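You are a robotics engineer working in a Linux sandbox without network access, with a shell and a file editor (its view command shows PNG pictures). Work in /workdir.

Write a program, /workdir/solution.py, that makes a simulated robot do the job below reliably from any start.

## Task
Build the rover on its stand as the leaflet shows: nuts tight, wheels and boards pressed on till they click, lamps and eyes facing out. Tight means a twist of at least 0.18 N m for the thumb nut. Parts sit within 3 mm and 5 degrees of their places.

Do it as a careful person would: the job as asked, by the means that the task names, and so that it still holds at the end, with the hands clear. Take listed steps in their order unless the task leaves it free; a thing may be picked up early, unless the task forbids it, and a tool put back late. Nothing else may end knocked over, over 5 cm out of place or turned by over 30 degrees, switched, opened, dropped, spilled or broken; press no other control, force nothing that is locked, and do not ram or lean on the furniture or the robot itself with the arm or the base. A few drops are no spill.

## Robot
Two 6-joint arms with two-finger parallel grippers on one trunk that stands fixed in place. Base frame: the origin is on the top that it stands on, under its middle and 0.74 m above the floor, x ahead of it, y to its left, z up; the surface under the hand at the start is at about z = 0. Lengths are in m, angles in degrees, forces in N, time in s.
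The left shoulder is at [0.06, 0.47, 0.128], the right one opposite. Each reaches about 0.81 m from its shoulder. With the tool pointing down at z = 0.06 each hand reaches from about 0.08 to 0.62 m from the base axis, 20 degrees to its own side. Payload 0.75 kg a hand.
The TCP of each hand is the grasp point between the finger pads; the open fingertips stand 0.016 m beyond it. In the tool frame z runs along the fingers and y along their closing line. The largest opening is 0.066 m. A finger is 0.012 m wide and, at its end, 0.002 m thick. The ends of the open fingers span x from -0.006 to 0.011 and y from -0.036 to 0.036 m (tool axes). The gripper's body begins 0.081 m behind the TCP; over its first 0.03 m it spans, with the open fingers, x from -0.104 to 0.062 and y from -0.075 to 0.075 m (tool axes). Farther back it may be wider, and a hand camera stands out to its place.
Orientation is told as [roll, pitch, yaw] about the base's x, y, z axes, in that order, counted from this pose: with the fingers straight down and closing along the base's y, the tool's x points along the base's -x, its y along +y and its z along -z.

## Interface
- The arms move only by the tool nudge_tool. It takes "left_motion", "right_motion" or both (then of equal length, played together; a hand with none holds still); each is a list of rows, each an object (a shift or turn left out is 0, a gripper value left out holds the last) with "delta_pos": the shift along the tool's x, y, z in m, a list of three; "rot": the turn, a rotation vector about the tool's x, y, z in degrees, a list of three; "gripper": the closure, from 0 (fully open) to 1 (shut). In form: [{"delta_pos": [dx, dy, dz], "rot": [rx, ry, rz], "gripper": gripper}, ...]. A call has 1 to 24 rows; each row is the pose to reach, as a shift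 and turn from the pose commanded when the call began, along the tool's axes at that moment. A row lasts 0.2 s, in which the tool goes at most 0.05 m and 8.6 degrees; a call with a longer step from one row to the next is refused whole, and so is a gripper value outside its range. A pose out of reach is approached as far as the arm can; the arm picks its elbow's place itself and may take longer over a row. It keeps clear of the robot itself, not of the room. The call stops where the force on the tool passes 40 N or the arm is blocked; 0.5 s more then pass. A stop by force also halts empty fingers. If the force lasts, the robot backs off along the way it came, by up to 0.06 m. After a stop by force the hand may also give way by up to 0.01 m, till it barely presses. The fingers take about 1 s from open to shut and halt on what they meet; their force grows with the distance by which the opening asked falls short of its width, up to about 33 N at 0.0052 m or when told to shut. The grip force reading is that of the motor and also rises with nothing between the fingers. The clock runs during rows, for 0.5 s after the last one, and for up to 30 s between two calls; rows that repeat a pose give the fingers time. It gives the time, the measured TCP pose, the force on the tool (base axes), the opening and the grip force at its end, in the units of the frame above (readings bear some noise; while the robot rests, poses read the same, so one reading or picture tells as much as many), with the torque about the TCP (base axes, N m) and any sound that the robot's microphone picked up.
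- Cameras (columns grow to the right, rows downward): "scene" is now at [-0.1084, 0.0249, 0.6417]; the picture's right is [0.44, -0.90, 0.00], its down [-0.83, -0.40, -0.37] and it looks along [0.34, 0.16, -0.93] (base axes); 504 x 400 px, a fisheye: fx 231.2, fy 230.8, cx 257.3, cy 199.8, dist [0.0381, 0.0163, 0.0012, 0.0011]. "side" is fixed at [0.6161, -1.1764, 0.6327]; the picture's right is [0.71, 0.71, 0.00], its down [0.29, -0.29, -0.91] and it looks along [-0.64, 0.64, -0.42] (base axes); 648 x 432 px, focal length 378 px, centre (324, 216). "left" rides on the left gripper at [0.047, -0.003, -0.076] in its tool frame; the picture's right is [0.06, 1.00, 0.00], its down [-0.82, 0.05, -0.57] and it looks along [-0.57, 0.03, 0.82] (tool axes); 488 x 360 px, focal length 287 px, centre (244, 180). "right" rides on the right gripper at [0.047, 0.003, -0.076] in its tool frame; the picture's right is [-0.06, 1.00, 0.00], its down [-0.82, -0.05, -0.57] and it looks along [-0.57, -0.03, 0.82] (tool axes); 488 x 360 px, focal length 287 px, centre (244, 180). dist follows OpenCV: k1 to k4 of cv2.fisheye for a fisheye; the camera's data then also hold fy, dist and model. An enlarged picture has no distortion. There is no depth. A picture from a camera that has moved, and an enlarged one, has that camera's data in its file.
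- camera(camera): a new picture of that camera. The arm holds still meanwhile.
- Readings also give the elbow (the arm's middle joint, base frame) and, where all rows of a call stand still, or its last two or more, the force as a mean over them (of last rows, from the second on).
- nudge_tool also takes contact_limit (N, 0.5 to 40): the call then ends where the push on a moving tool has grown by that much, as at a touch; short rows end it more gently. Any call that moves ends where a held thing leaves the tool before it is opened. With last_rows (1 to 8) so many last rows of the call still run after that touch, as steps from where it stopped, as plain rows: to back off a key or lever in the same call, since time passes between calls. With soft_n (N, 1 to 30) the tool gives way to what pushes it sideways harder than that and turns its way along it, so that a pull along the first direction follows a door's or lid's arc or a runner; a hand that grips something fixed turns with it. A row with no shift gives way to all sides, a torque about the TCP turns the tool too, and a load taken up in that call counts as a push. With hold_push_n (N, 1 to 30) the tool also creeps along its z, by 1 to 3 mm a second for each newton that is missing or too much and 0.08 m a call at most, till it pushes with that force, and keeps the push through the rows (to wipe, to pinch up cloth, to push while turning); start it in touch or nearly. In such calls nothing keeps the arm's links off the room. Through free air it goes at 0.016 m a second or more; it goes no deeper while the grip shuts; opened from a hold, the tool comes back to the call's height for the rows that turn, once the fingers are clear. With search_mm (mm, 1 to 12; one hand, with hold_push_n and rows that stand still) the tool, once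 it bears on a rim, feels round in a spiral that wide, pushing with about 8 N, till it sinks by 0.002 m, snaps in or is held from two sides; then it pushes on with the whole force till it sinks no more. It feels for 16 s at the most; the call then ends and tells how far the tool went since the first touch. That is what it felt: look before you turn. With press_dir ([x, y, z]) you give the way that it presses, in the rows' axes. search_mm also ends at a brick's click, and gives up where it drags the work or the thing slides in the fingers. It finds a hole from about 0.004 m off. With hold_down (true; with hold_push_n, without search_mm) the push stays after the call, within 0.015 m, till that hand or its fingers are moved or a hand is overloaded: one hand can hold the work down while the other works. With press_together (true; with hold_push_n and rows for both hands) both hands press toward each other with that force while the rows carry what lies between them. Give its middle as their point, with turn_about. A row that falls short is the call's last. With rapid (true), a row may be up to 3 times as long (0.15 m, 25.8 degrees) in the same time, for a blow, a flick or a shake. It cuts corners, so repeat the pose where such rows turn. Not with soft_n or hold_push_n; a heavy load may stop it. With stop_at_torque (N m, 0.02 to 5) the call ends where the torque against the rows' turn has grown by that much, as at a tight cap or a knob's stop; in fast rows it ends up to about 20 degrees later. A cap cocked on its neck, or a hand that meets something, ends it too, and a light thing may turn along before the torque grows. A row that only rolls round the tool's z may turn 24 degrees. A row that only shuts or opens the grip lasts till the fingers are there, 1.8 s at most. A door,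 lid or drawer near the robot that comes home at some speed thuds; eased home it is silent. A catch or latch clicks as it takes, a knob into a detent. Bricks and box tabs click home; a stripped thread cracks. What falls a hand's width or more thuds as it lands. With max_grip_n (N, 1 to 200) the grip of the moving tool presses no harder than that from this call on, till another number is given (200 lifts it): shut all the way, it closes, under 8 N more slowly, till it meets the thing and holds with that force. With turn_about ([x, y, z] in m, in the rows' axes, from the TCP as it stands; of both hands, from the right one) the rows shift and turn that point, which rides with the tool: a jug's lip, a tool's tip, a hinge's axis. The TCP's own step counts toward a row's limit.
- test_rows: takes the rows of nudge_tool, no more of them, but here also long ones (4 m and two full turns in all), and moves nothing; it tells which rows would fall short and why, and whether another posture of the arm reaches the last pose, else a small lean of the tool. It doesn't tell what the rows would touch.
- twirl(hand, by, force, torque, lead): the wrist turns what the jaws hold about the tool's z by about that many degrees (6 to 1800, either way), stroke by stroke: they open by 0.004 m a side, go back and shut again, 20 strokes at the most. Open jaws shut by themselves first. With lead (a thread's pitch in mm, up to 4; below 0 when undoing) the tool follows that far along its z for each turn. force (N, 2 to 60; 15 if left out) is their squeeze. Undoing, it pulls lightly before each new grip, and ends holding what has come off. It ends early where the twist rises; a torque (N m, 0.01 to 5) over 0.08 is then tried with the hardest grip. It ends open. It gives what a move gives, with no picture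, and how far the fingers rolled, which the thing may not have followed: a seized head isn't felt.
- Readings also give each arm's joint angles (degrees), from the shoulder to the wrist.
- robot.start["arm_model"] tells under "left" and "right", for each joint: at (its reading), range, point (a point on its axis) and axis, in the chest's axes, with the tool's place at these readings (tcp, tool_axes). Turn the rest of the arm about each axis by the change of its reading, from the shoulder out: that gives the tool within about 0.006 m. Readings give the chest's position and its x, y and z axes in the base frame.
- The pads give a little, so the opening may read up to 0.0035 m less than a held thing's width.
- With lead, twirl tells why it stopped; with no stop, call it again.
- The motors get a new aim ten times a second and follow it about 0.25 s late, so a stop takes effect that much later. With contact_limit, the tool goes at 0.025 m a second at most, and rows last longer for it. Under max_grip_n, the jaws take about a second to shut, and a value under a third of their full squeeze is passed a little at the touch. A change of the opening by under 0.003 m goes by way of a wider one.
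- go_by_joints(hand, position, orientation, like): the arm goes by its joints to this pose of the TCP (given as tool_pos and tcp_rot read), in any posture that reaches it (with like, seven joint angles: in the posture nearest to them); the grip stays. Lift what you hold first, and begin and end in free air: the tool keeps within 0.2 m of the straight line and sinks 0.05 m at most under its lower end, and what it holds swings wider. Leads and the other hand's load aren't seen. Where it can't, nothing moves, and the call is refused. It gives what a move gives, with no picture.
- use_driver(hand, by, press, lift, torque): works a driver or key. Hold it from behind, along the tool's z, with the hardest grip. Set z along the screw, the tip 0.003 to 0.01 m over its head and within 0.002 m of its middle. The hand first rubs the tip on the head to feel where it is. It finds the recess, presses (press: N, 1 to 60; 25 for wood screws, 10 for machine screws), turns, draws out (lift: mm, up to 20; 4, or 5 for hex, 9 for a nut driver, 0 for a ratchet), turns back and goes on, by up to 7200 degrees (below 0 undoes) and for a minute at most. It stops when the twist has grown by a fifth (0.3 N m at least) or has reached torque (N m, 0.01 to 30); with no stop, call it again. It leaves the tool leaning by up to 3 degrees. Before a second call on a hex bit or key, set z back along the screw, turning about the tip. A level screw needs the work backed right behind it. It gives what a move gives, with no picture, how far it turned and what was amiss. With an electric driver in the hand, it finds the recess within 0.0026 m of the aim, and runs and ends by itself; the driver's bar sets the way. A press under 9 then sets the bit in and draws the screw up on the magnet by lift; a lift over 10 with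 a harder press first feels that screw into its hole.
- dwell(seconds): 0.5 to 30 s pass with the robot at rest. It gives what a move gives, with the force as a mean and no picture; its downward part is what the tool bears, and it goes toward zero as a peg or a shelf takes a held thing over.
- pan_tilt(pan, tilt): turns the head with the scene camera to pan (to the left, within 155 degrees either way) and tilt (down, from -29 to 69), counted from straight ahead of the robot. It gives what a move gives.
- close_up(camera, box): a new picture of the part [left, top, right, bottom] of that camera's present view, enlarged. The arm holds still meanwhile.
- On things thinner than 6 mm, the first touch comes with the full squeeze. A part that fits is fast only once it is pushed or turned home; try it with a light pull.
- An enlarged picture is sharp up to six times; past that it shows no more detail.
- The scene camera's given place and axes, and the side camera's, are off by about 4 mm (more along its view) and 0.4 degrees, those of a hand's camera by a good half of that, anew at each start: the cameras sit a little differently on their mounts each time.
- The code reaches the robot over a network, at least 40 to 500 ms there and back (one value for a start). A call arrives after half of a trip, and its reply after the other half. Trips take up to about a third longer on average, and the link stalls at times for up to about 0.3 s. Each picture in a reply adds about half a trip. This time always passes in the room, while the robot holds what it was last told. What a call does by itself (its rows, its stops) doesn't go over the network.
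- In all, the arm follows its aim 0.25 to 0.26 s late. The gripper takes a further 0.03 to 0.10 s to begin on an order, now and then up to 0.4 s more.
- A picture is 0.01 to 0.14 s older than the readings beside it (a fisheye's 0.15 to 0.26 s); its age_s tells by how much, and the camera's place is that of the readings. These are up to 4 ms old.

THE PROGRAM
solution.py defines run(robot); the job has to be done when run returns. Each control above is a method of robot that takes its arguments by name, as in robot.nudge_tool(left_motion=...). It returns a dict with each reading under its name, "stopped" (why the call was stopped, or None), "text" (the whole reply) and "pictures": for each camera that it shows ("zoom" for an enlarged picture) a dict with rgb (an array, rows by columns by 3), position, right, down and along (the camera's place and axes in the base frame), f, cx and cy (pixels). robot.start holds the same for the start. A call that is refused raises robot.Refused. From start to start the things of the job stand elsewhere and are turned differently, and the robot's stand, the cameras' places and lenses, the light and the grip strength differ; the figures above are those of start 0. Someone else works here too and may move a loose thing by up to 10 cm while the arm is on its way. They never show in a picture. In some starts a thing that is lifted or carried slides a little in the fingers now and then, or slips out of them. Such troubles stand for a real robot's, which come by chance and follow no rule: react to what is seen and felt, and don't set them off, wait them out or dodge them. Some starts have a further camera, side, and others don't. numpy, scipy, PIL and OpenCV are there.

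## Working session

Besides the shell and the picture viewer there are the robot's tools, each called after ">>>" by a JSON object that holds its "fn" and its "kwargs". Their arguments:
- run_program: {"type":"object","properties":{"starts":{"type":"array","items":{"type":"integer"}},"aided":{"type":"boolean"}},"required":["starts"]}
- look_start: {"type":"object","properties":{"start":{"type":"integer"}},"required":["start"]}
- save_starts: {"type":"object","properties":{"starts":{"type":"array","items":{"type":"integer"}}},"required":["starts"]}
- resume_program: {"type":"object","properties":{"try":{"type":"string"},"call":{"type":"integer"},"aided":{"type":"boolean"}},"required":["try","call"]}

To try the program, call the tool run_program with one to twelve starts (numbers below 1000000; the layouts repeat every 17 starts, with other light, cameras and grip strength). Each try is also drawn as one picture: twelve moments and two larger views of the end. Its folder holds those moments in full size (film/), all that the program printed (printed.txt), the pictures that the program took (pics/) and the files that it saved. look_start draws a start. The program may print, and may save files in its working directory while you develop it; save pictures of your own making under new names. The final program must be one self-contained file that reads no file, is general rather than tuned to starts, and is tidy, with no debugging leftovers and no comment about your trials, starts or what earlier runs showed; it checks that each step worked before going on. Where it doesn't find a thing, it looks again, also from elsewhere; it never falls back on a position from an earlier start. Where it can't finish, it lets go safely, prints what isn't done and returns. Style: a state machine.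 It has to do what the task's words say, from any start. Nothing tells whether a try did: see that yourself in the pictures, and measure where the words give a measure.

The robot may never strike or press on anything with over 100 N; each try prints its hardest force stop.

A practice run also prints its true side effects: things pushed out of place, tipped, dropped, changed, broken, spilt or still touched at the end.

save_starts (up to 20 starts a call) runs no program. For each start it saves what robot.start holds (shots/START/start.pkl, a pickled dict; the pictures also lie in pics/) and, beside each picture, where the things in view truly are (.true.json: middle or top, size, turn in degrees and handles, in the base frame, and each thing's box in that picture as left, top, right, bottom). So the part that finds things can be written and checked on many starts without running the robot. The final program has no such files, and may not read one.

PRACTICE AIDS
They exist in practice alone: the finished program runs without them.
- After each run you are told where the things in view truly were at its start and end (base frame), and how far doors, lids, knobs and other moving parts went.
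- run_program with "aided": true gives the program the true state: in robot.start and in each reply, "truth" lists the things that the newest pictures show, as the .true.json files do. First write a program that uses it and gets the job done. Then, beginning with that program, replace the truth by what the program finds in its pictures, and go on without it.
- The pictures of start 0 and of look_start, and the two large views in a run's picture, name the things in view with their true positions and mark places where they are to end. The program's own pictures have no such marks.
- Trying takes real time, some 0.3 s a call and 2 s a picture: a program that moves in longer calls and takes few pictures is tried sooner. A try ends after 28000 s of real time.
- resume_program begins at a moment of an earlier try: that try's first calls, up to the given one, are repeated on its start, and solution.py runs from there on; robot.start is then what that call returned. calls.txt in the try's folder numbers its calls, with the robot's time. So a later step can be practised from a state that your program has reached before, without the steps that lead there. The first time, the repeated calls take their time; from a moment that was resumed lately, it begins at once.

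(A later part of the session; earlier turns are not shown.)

View /workdir/tmp/a.png

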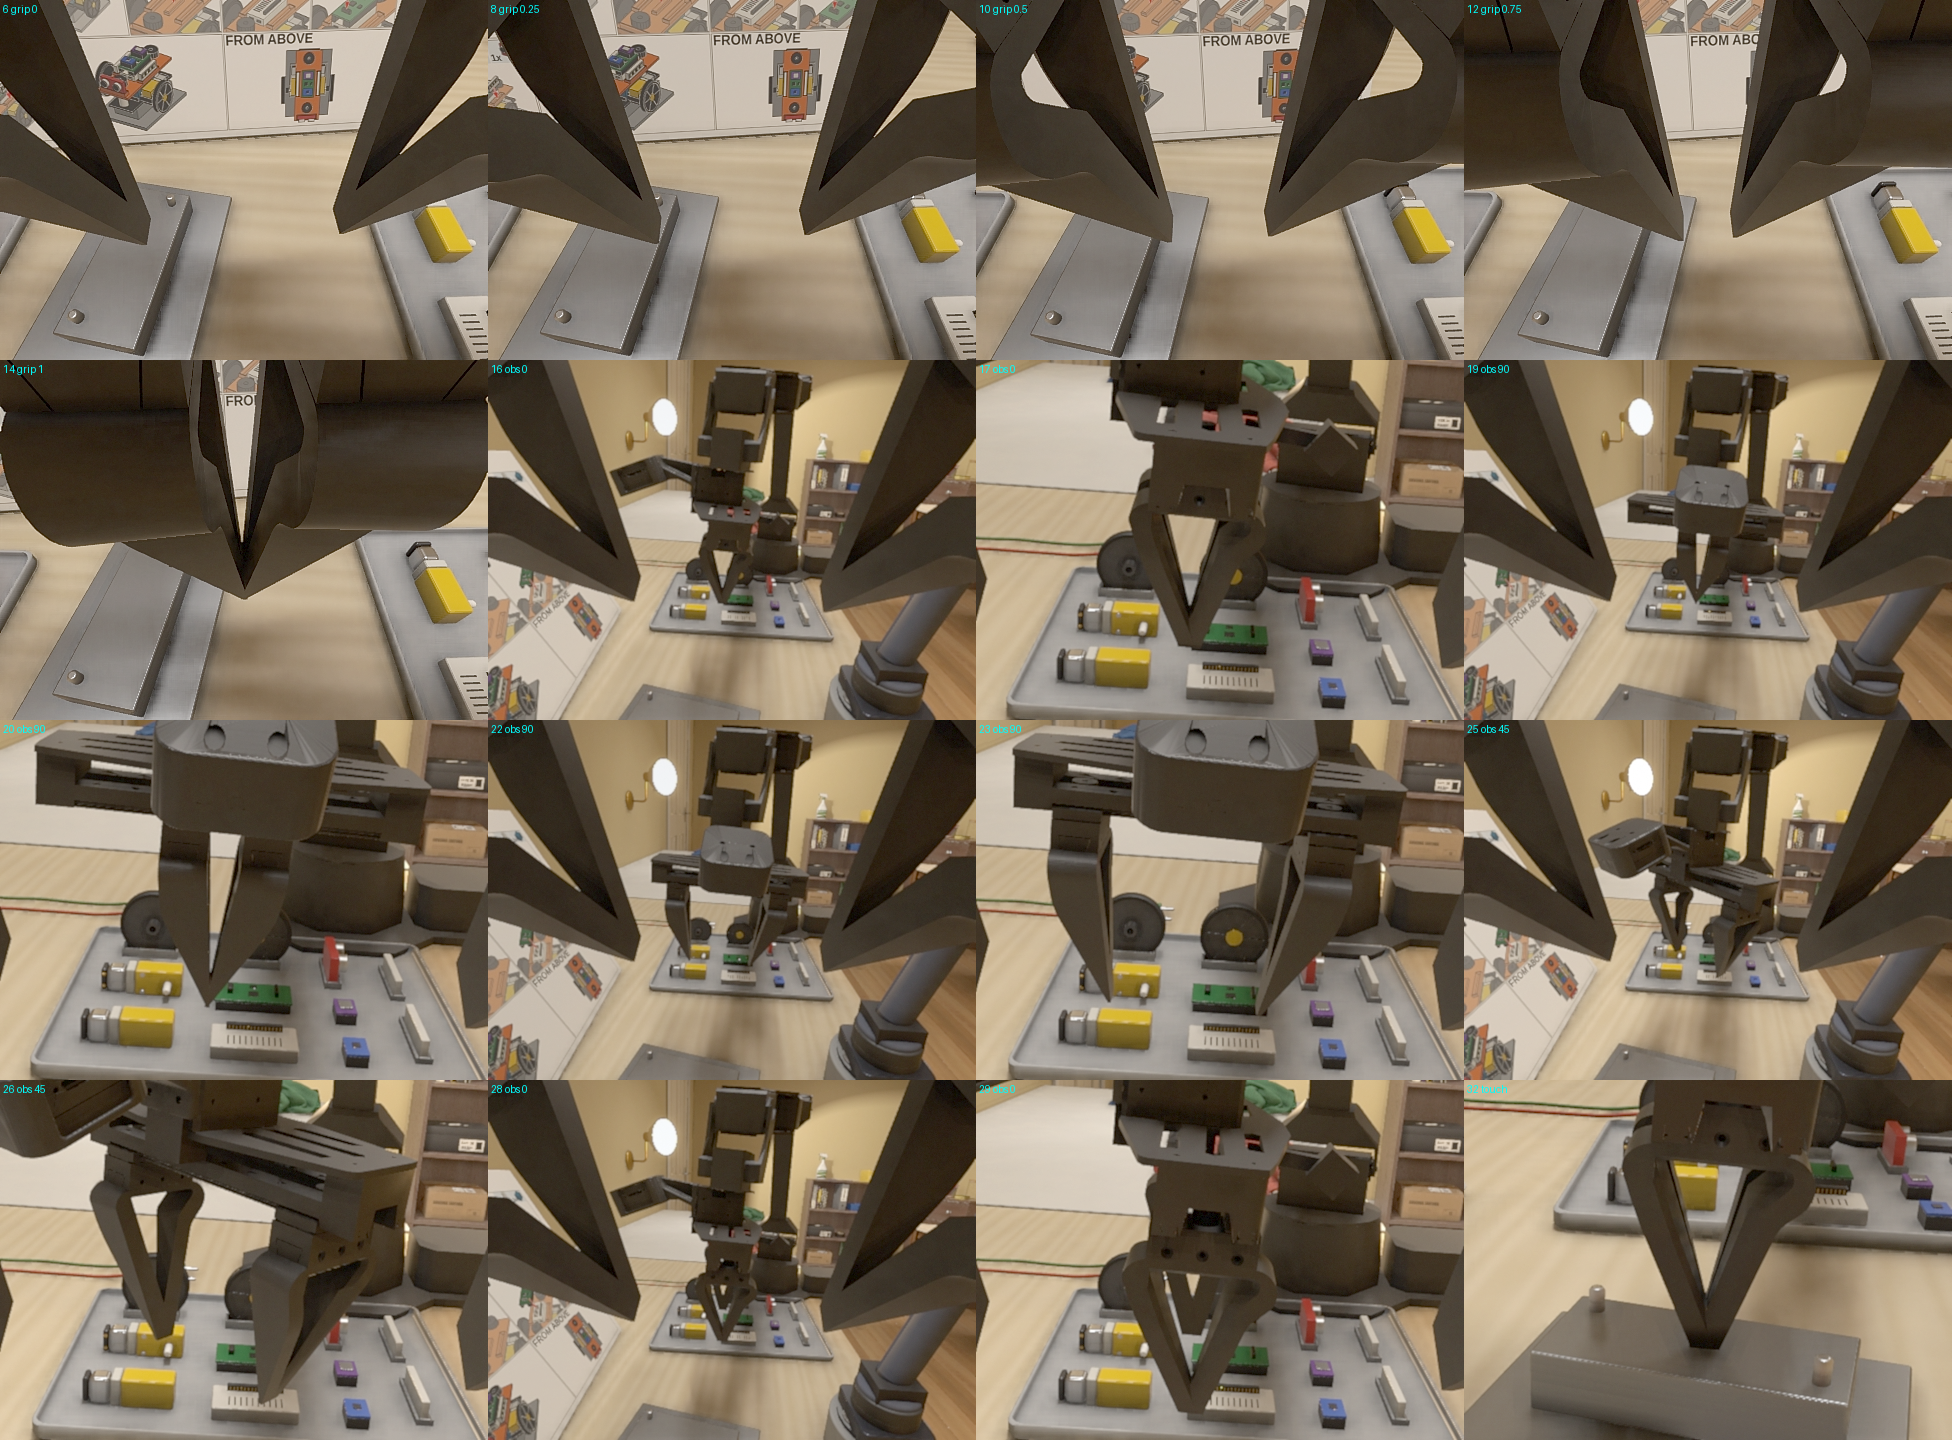

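```bash
cd /workdir; ls; wc -l src/* dev/*.py tools/*; cat solution.py
```

```text
dev
pics
runs
shots
solution.py
src
start0
tmp
tools
   71 src/a_geometry.py
  127 src/b_shapes.py
  200 src/d_vision.py
   73 dev/ba.py
   73 dev/base.py
   26 dev/kin.py
   18 dev/lib.py
   87 dev/models.py
   17 dev/ortho.py
    5 dev/ov.py
   29 dev/reg.py
   14 tools/fr.py
   15 tools/mont.py
   15 tools/show.py
  770 total
import sys; sys.path.insert(0,'/workdir/dev')
from base import *
def run(robot):
    b=Bot(robot);h='right';K=b.kin[h];out=[]
    S=np.array([t['centre'] for t in robot.start['truth'] if t['name']=='build stand'][0])
    b.go('right',pose([.18,-.2,.2],[0,0,0]));b.go('left',pose([.25,.25,.22],[0,0,0]))
    b.go('right',pose([.17,-.05,.14],[0,0,0]))
    b.go('left',b.lookpose('left',[.17,-.05,.18],-90,18,.3))
    for g in (0,.25,.5,.75,1):
        b.go(h,b.cmd[h],grip=g);print(g,b.last['right_gripper_width'],b.last['right_finger_force'],b.last['clock']);b.pic(h,None,f'grip {g}')
    for yaw,g in ((0,1),(90,1),(90,0),(45,0),(0,0)):
        b.go('right',pose([.17,-.05,.14],[0,0,yaw]),grip=g,n=6);b.pic('left',None,f'obs {yaw}');b.zoom('left',[.17,-.05,.15],2.5,f'obs {yaw}')
    q0=K.ik(b.cmd[h],b.q(h))
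    def play(qs,tag,qd):
        rows=[]
        for q in qs:
            D=inv(b.cmd[h])@K.fk(q);rows.append({'delta_pos':list(D[:3,3]),'rot':list(Rot.from_matrix(D[:3,:3]).as_rotvec(degrees=True))})
        b.last=robot.nudge_tool(right_motion=rows);b.cmd[h]=K.fk(qs[-1])
        out.append((tag,qd,qs,b.read(h),K.ik(b.read(h),q0),b.last))
    rad=np.radians;T0=K.fk(q0)
    def up(z): T=T0.copy();T[2,3]+=z/1000;return K.ik(T,q0)
    for i in range(8): play([q0],'still',q0)
    for i in range(8): play([up(25),up(25),up(12),q0],'updown',q0)
    for i in range(8): play([up(25),up(25)]+[up(z) for z in np.linspace(8,0,9)],'updownslow',q0)
    for j in (0,3,4):
        for a in np.arange(.2,1.6,.1): qd=q0+rad(a)*np.eye(6)[j];play([qd],f'ramp{j}',qd)
    pickle.dump((K,q0,out),open('fr.pkl','wb'))
    b.go('left',b.lookpose('left',S+[0,0,.02],-90,25,.28))
    b.go('right',pose(S+[0,0,.05],[0,0,0]),grip=1,n=6)
    def call(tag,rows,**k):
        t=b.last['clock'];r=b.last=robot.nudge_tool(right_motion=rows,**k)
        print(tag,round(r['clock']-t,1),r['right_tool_pos'],r['right_tcp_rot'],r['right_ft_force'],[l for l in r['text'].split('\n') if l.split(':')[0] not in robot.start and 'allow' not in l and 'mean' not in l and 'so far' not in l])
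    Z={'delta_pos':[0,0,0]}
    call('contact',[{'delta_pos':[0,0,.01*i]} for i in range(1,6)],contact_limit=5);b.zoom('left',S+[0,0,.02],3,'touch')
    call('still',[Z]);call('push10',[Z]*8,hold_push_n=10);call('still',[Z]);call('push25',[Z]*8,hold_push_n=25);call('still',[Z])
    call('search',[Z]*3,hold_push_n=10,search_mm=3);call('still',[Z])
    for i in range(4): call('down4',[{'delta_pos':[0,0,.004]}])
    for i in range(6): call('up6',[{'delta_pos':[0,0,-.006]}])
    b.save()
```

```bash
cd /workdir; cat src/a_geometry.py src/b_shapes.py src/d_vision.py
```

```text
import cv2
import numpy as np
from scipy.spatial import ConvexHull
from scipy.spatial.transform import Rotation


# ---------------------------------------------------------------- geometry
# Lengths are in mm and angles in degrees; a pose is a 4 x 4 matrix.

def shift(x=0.0, y=0.0, z=0.0):
    pose = np.eye(4)
    pose[:3, 3] = x, y, z
    return pose


def turn(x=0.0, y=0.0, z=0.0):
    """The pose that turns by a rotation vector."""
    pose = np.eye(4)
    pose[:3, :3] = cv2.Rodrigues(np.radians([x, y, z]).astype(float))[0]
    return pose


def twist(six):
    return shift(*six[:3]) @ turn(*six[3:])


def untwist(pose):
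    return np.r_[pose[:3, 3], Rotation.from_matrix(pose[:3, :3]).as_rotvec(degrees=True)]


def inv(pose):
    out = np.eye(4)
    out[:3, :3] = pose[:3, :3].T
    out[:3, 3] = -pose[:3, :3].T @ pose[:3, 3]
    return out


def rigid(axes, origin):
    """The pose nearest to these axes (columns) at this origin."""
    u, _, vt = np.linalg.svd(axes)
    pose = shift(*origin)
    pose[:3, :3] = u @ vt
    return pose


def carry(pose, points):
    return np.asarray(points, float) @ pose[:3, :3].T + pose[:3, 3]


def unit(vectors):
    return vectors / (np.linalg.norm(vectors, axis=-1, keepdims=True) + 1e-12)


def dot(a, b):
    return np.einsum('...i,...i->...', a, b)


def norm(vector):
    return float(np.linalg.norm(vector))


def wrap(angle, period=360.0):
    return (angle + period / 2) % period - period / 2


def heading(pose):
    return float(np.degrees(np.arctan2(pose[1, 0], pose[0, 0])))


def lean(pose):
    return float(np.degrees(np.arccos(np.clip(pose[2, 2], -1, 1))))


# ---------------------------------------------------------------- shapes

class Solid:
    """A box, or a cylinder along `axis` in that box, with rounded edges."""

    def __init__(self, x, y, z, colour, rounding=0.0, weight=1.0, axis=None, pose=None):
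        self.lo, self.hi = np.sort(np.array([x, y, z], float), axis=1).T
        self.colour, self.rounding, self.weight, self.axis = colour, rounding, weight, axis

    def edges(self, spacing):
        """Rows of place in the box (0 to 1), tangent, both face normals, and a flank flag."""
        size, eye, rows = self.hi - self.lo, np.eye(3), []

        def steps(length):
            count = int(round(length / spacing))
            return (np.arange(count) + 0.5) / max(count, 1)

        for a in range(3) if self.axis is None else [self.axis]:
            along, b, c = eye[a], eye[(a + 1) % 3], eye[(a + 2) % 3]
            if self.axis is None:
                rows += [np.r_[s * along + i * b + j * c, along, (2 * i - 1) * b, (2 * j - 1) * c, 0]
                         for i in (0, 1) for j in (0, 1) for s in steps(size[a])]
                continue
            rows += [np.r_[s * along + (b + c) / 2, side * along, b, c, 1]
                     for side in (-1, 1) for s in steps(size[a])]
            for s in steps(max(np.pi * size[(a + 1) % 3], 14 * spacing)):
                out = np.cos(2 * np.pi * s) * b + np.sin(2 * np.pi * s) * c
                rows += [np.r_[i * along + (b + c + out) / 2, np.cross(along, out), out, (2 * i - 1) * along, 0]
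                         for i in (0, 1)]
        return np.array(rows).reshape(-1, 13)

    def hit(self, origin, rays):
        """Distance along each unit ray to the solid, infinite where it misses."""
        near, far = np.zeros(len(rays)), np.full(len(rays), np.inf)
        for a in range(3) if self.axis is None else [self.axis]:
            t0, t1 = (self.lo[a] - origin[a]) / rays[:, a], (self.hi[a] - origin[a]) / rays[:, a]
            near, far = np.maximum(near, np.minimum(t0, t1)), np.minimum(far, np.maximum(t0, t1))
        if self.axis is not None:
            across = [(self.axis + 1) % 3, (self.axis + 2) % 3]
            o, d = (origin - (self.lo + self.hi) / 2)[across], rays[:, across]
            a, b = dot(d, d), d @ o
            gap = b * b - a * (o @ o - (self.hi - self.lo)[across[0]] ** 2 / 4)
            root = np.sqrt(np.maximum(gap, 0))
            near = np.maximum(near, (-b - root) / a)
            far = np.where(gap > 0, np.minimum(far, (-b + root) / a), -1)
        return np.where(near < far, near, np.inf)


class Hull:
    """A convex solid given by its corners. It hides things; its own edges are not sought."""

    def __init__(self, corners, colour):
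        corners = np.array(corners, float)
        self.lo, self.hi = corners.min(0), corners.max(0)
        self.planes = np.unique(ConvexHull(corners).equations.round(5), axis=0)
        self.colour, self.rounding, self.weight, self.axis = colour, 0.0, 0.0, None

    def hit(self, origin, rays):
        slope = rays @ self.planes[:, :3].T + 1e-12
        t = -(self.planes[:, :3] @ origin + self.planes[:, 3]) / slope
        near, far = np.where(slope < 0, t, 0).max(1), np.where(slope > 0, t, np.inf).min(1)
        return np.where(np.maximum(near, 0) < far, near, np.inf)


class Shape:
    """A thing made of solids, with points spread along their edges."""

    def __init__(self, *solids, spacing=2.0):
        self.solids, self.spacing = solids, spacing
        self.lo = np.min([s.lo for s in solids], axis=0)
        self.hi = np.max([s.hi for s in solids], axis=0)
        parts = [s.edges(spacing) if s.weight else np.zeros((0, 13)) for s in solids]
        self.owner = np.repeat(np.arange(len(solids)), [len(p) for p in parts])
        rows = np.vstack(parts)
        self.place, self.tangent, self.face1, self.face2 = np.split(rows[:, :12], 4, axis=1)
        self.flank = rows[:, 12] > 0
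        lo, hi = (np.array([getattr(s, end) for s in solids])[self.owner] for end in ('lo', 'hi'))
        self.corner = lo + self.place * (hi - lo)
        self.radius = dot(hi - lo, np.abs(self.face1)) / 2 * self.flank
        self.rounding = np.array([s.rounding for s in solids])[self.owner] * ~self.flank
        self.weight = np.array([s.weight for s in solids])[self.owner]

    def box(self):
        return np.array([[x, y, z] for x in (self.lo[0], self.hi[0]) for y in (self.lo[1], self.hi[1])
                         for z in (self.lo[2], self.hi[2])])

    def outline(self, eye):
        """For each edge point as seen from `eye`: its sharp and its rounded place, the way
        out of the solid across the line of sight, and how well it can be measured."""
        sight = unit(self.corner - eye)
        out = unit(np.cross(self.tangent, sight))
        both = self.face1 + self.face2
        cos1, cos2 = -dot(self.face1, sight), -dot(self.face2, sight)
        crease = (np.minimum(cos1, cos2) > 0) & ~self.flank
        out *= np.where(self.flank | (dot(out, both) > 0), 1, -1)[:, None]
        sharp = self.corner + out * self.radius[:, None]
        bulge = np.where(crease[:, None], both * 0.707, out)
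        point = sharp + self.rounding[:, None] * (bulge - both)
        weight = self.weight * np.where(crease, 0.5 / (1 + (self.rounding / 0.4) ** 2), 1)
        weight = weight * (self.flank | (np.maximum(cos1, cos2) > 0))
        return sharp, point, out, weight


class Body:
    """A frame in the tree of poses, with a shape or without."""

    def __init__(self, name, parent=None, local=None, shape=None):
        self.name, self.parent, self.shape = name, parent, shape
        self.local = np.eye(4) if local is None else local

    @property
    def pose(self):
        return self.local if self.parent is None else self.parent.pose @ self.local

    @pose.setter
    def pose(self, pose):
        pose = pose if self.parent is None else inv(self.parent.pose) @ pose
        self.local = rigid(pose[:3, :3], pose[:3, 3])

    def attach(self, parent):
        pose, self.parent = self.pose, parent
        self.pose = pose

    def rides_on(self, other):
        return self is other or (self.parent is not None and self.parent.rides_on(other))


# ---------------------------------------------------------------- vision

class View:
    """A pinhole picture taken by the camera `camera`, which is a Body."""

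    def __init__(self, rgb, f, cx, cy, camera):
        self.rgb, self.f, self.centre, self.camera = rgb, f, np.array([cx, cy]) - PIXEL_MIDDLE, camera
        self.smooth = cv2.GaussianBlur(rgb.astype(np.float32), (0, 0), 0.8)

    def project(self, points):
        seen = carry(inv(self.camera.pose), points)
        depth = np.maximum(seen[..., 2:], 1.0)
        return self.f * seen[..., :2] / depth + self.centre, seen

    def contains(self, pixels, margin):
        return np.all((pixels > margin) & (pixels < np.array(self.rgb.shape[1::-1]) - 1 - margin), axis=-1)

    def sample(self, pixels, image=None):
        return cv2.remap(self.smooth if image is None else image, pixels.astype(np.float32), None,
                         cv2.INTER_LINEAR, borderMode=cv2.BORDER_REPLICATE)


def cast(scene, origin, rays):
    """The nearest solid along each ray: distance, body index, solid index and colour."""
    depth = np.full(len(rays), np.inf)
    which, solid_of = np.full(len(rays), -1), np.full(len(rays), -1)
    colour = np.full((len(rays), 3), np.nan)
    for index, body in enumerate(scene):
        back = inv(body.pose)
        eye, way = carry(back, origin), rays @ back[:3, :3].T + 1e-9
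        near = np.flatnonzero(Solid(*zip(body.shape.lo, body.shape.hi), None).hit(eye, way) < depth)
        if not len(near):
            continue
        hits = np.array([solid.hit(eye, way[near]) for solid in body.shape.solids])
        first, distance = hits.argmin(0), hits.min(0)
        closer = distance < depth[near]
        near, first = near[closer], first[closer]
        depth[near], which[near], solid_of[near] = distance[closer], index, first
        colour[near] = np.array([solid.colour for solid in body.shape.solids], float)[first]
    return depth, which, solid_of, colour


class Edges:
    """The edge points of `bodies` that a view should show, and the edges found near them."""

    def __init__(self, view, bodies, scene, gap=5.0):
        self.view, self.bodies = view, bodies
        eye, rows = view.camera.pose[:3, 3], []
        for index, body in enumerate(bodies):
            shape, pose = body.shape, body.pose
            sharp, point, out, weight = shape.outline(carry(inv(pose), eye))
            pixels, seen = view.project(carry(pose, point))
            share = np.minimum(1, shape.spacing * view.f / np.maximum(seen[:, 2], 1) / gap)
            chosen = (np.arange(len(point)) * 0.618034) % 1 < share
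            k = np.flatnonzero(chosen & (weight > 0.03) & (seen[:, 2] > 20) & view.contains(pixels, 3))
            rows.append(np.c_[point[k], carry(pose, sharp[k]), out[k] @ pose[:3, :3].T,
                              shape.tangent[k] @ pose[:3, :3].T, weight[k], k, shape.owner[k],
                              np.full(len(k), index), np.full(len(k), scene.index(body))])
        rows = np.vstack(rows)
        sharp, out, owner, own = rows[:, 3:6], rows[:, 6:9], rows[:, 14], rows[:, 16]
        distance = np.linalg.norm(sharp - eye, axis=1)
        aside = np.maximum(0.2, 0.9 * distance / view.f)
        rays = unit(np.vstack([sharp - out * aside[:, None], sharp + out * aside[:, None]]) - eye)
        depth, which, solid, colour = (np.stack(np.split(a, 2)) for a in cast(scene, eye, rays))
        mine = (which == own) & (solid == owner)
        depth = np.minimum(depth, 1e4)
        hidden = (~mine & (depth < distance - 1.0 - 4 * aside)).any(0)
        step = np.nan_to_num(colour[1] - colour[0])
        alike = (colour[0] == colour[1]).all(1)
        seam = alike & ~mine.all(0) & (np.abs(depth[0] - depth[1]) < 1.0 + 4 * aside)
        keep = mine.any(0) & ~hidden & ~seam
        rows, step, alike = rows[keep], step[keep], alike[keep]
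        self.points, self.index, self.body = rows[:, :3], rows[:, 13].astype(int), rows[:, 15].astype(int)
        self.clear = np.linalg.norm(step, axis=1) > 45
        self.step = unit(step)
        self.weight = rows[:, 12] * np.where(self.clear, 1.0, np.where(alike, 0.3, 0.5))
        self.pixels, seen = view.project(self.world())
        along = unit(view.project(self.world() + 0.1 * rows[:, 9:12])[0] - self.pixels)
        outward = view.project(self.world() + 0.1 * rows[:, 6:9])[0] - self.pixels
        self.normal = along[:, ::-1] * [1, -1]
        self.normal *= np.sign(dot(self.normal, outward))[:, None]
        self.along, self.scale = along, view.f / seen[:, 2]

    def __len__(self):
        return len(self.points)

    def world(self):
        poses = np.array([body.pose for body in self.bodies])[self.body]
        return np.einsum('nij,nj->ni', poses[:, :3, :3], self.points) + poses[:, :3, 3]

    def contrast(self, slope, level):
        """How much a colour slope across each edge point is like the one expected there."""
        size = np.linalg.norm(slope, axis=-1)
        agree = dot(slope, self.step[:, None]) / (size + 1e-6)
        size = size * np.where(self.clear[:, None], np.clip(0.4 + agree, 0.05, 1), 1)
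        ratio = (size / (3.0 + 0.045 * level)) ** 2
        return size, ratio / (1 + ratio)

    def seek(self, reach):
        """Keep the best few edges within `reach` pixels of each point, along its normal."""
        steps = np.arange(-reach - 2, reach + 3)
        line = self.pixels[:, None] + steps[None, :, None] * self.normal[:, None]
        profile = sum(self.view.sample(line + s * self.along[:, None]) for s in (-1.5, 0, 1.5)) / 3
        size, strength = self.contrast((profile[:, 2:] - profile[:, :-2]) / 2, profile[:, 1:-1].mean(-1))
        before, here, after = size[:, :-2], size[:, 1:-1], size[:, 2:]
        around = cv2.dilate(size.astype(np.float32), np.ones((1, 7), np.uint8))[:, 1:-1]
        peaks = strength[:, 1:-1] * ((here > before) & (here >= after)) * here / (around + 1e-6)
        peaks *= self.view.contains(line[:, 2:-2], 1)
        place = steps[2:-2] + np.clip((after - before) / (2 * (2 * here - before - after) + 1e-6), -0.5, 0.5)
        best = np.argsort(-peaks, axis=1)[:, :4]
        self.found, self.strength = (np.take_along_axis(a, best, axis=1) for a in (place, peaks))

    def misses(self, width):
        """Each point's distance to its likeliest edge in pixels, and the belief in that edge."""
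        pixels, seen = self.view.project(self.world())
        miss = self.found - dot(pixels - self.pixels, self.normal)[:, None]
        width = np.maximum(width, 0.2 * self.scale)[:, None]
        belief = self.strength / (1 + (miss / width) ** 2) ** 2
        best = belief.argmax(1)[:, None]
        return np.take_along_axis(miss, best, 1)[:, 0], np.take_along_axis(belief, best, 1)[:, 0], seen

    def slopes(self, seen):
        """How each point moves across its edge in the picture as it moves in the room."""
        across = np.c_[self.normal, -dot(self.normal, seen[:, :2]) / seen[:, 2]] * self.view.f / seen[:, 2:]
        return across @ self.view.camera.pose[:3, :3].T

    def trust(self, belief, width):
        return self.weight * belief / (0.6 ** 2 + (0.25 * self.scale) ** 2 + (0.3 * width) ** 2)

    def slide(self, reach):
        """The shift of all points within `reach` pixels that meets most edges, and its score."""
        pitch = max(1.5, reach / 14)
        image = cv2.GaussianBlur(self.view.smooth, (0, 0), 0.6 * pitch)
        grid = np.arange(-reach, reach + 0.1, pitch)
        shifts = np.stack(np.meshgrid(grid, grid), axis=-1).reshape(-1, 2)
        at, half = (self.pixels[:, None] + shifts).astype(np.float32), 0.6 * pitch * self.normal[:, None]
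        outer, inner = self.view.sample(at + half, image), self.view.sample(at - half, image)
        strength = self.contrast((outer - inner) / 3, (outer[..., 1] + inner[..., 1]) / 2)[1]
        score = self.weight @ strength / self.weight.sum() * (1 - 0.1 * dot(shifts, shifts) / reach ** 2)
        return shifts[score.argmax()], score.max()


class Fit:
    """Moves the bodies in `free` till the edges of `bodies` lie on those in the views.

    `free` gives each movable body's doubt along and about its own axes. `reaches` are the
    search ranges of the rounds in pixels; `slide` is that of a first rough shift."""

    def __init__(self, views, bodies, scene, free, reaches=(10, 4), slide=0):
        self.free = list(free)
        self.first = [body.local for body in self.free]
        self.stiffness = 1 / np.maximum(np.concatenate([free[body] for body in self.free]), 1e-4) ** 2
        for count, reach in enumerate(reaches):
            self.edges = [edges for edges in (Edges(view, bodies, scene) for view in views) if len(edges)]
            for edges in self.edges:
                if slide and not count:
                    sparse = Edges(edges.view, bodies, scene, gap=max(5, len(edges) / 40))
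                    edges.pixels = edges.pixels + (sparse if len(sparse) else edges).slide(slide)[0]
                edges.seek(reach)
            if slide and not count:
                self.step(None)
            for width in np.geomspace(reach * 0.7, max(1.0, reach / 6), 6):
                self.step(width)

    def step(self, width):
        gone = np.concatenate([untwist(inv(first) @ body.local) for body, first in zip(self.free, self.first)])
        normal, pull = np.diag(self.stiffness), -self.stiffness * gone
        for edges in self.edges:
            miss, belief, seen = edges.misses(width or 1)
            if width is None:
                miss, belief = dot(edges.pixels - edges.view.project(edges.world())[0], edges.normal), 0.01
            rows, trust = self.jacobian(edges, seen), edges.trust(belief, width or 10)
            normal, pull = normal + rows.T @ (rows * trust[:, None]), pull + rows.T @ (trust * miss)
        self.covariance = np.linalg.inv(normal)
        for body, change in zip(self.free, (self.covariance @ pull).reshape(-1, 6)):
            body.local = body.local @ twist(change)

    def jacobian(self, edges, seen):
        slope, points, columns = edges.slopes(seen), edges.world(), []
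        for body in self.free:
            sign = np.array([b.rides_on(body) for b in edges.bodies], float) - edges.view.camera.rides_on(body)
            pose = body.pose
            local = slope @ pose[:3, :3] * sign[edges.body, None]
            columns += [local, np.radians(np.cross(carry(inv(pose), points), local))]
        return np.hstack(columns)

    def match(self, body=None, view=None):
        """The share of a body's edge points that lie on edges, and how many were in sight."""
        met = total = 0.0
        for edges in self.edges:
            if view in (None, edges.view):
                weight = edges.weight * (True if body is None else edges.body == edges.bodies.index(body))
                met, total = met + weight @ np.minimum(1, 2 * edges.misses(2.0)[1]), total + weight.sum()
        return met / max(total, 1e-6), total

    def doubt(self, body):
        start = 6 * self.free.index(body)
        return np.sqrt(np.diag(self.covariance)[start:start + 6])
```

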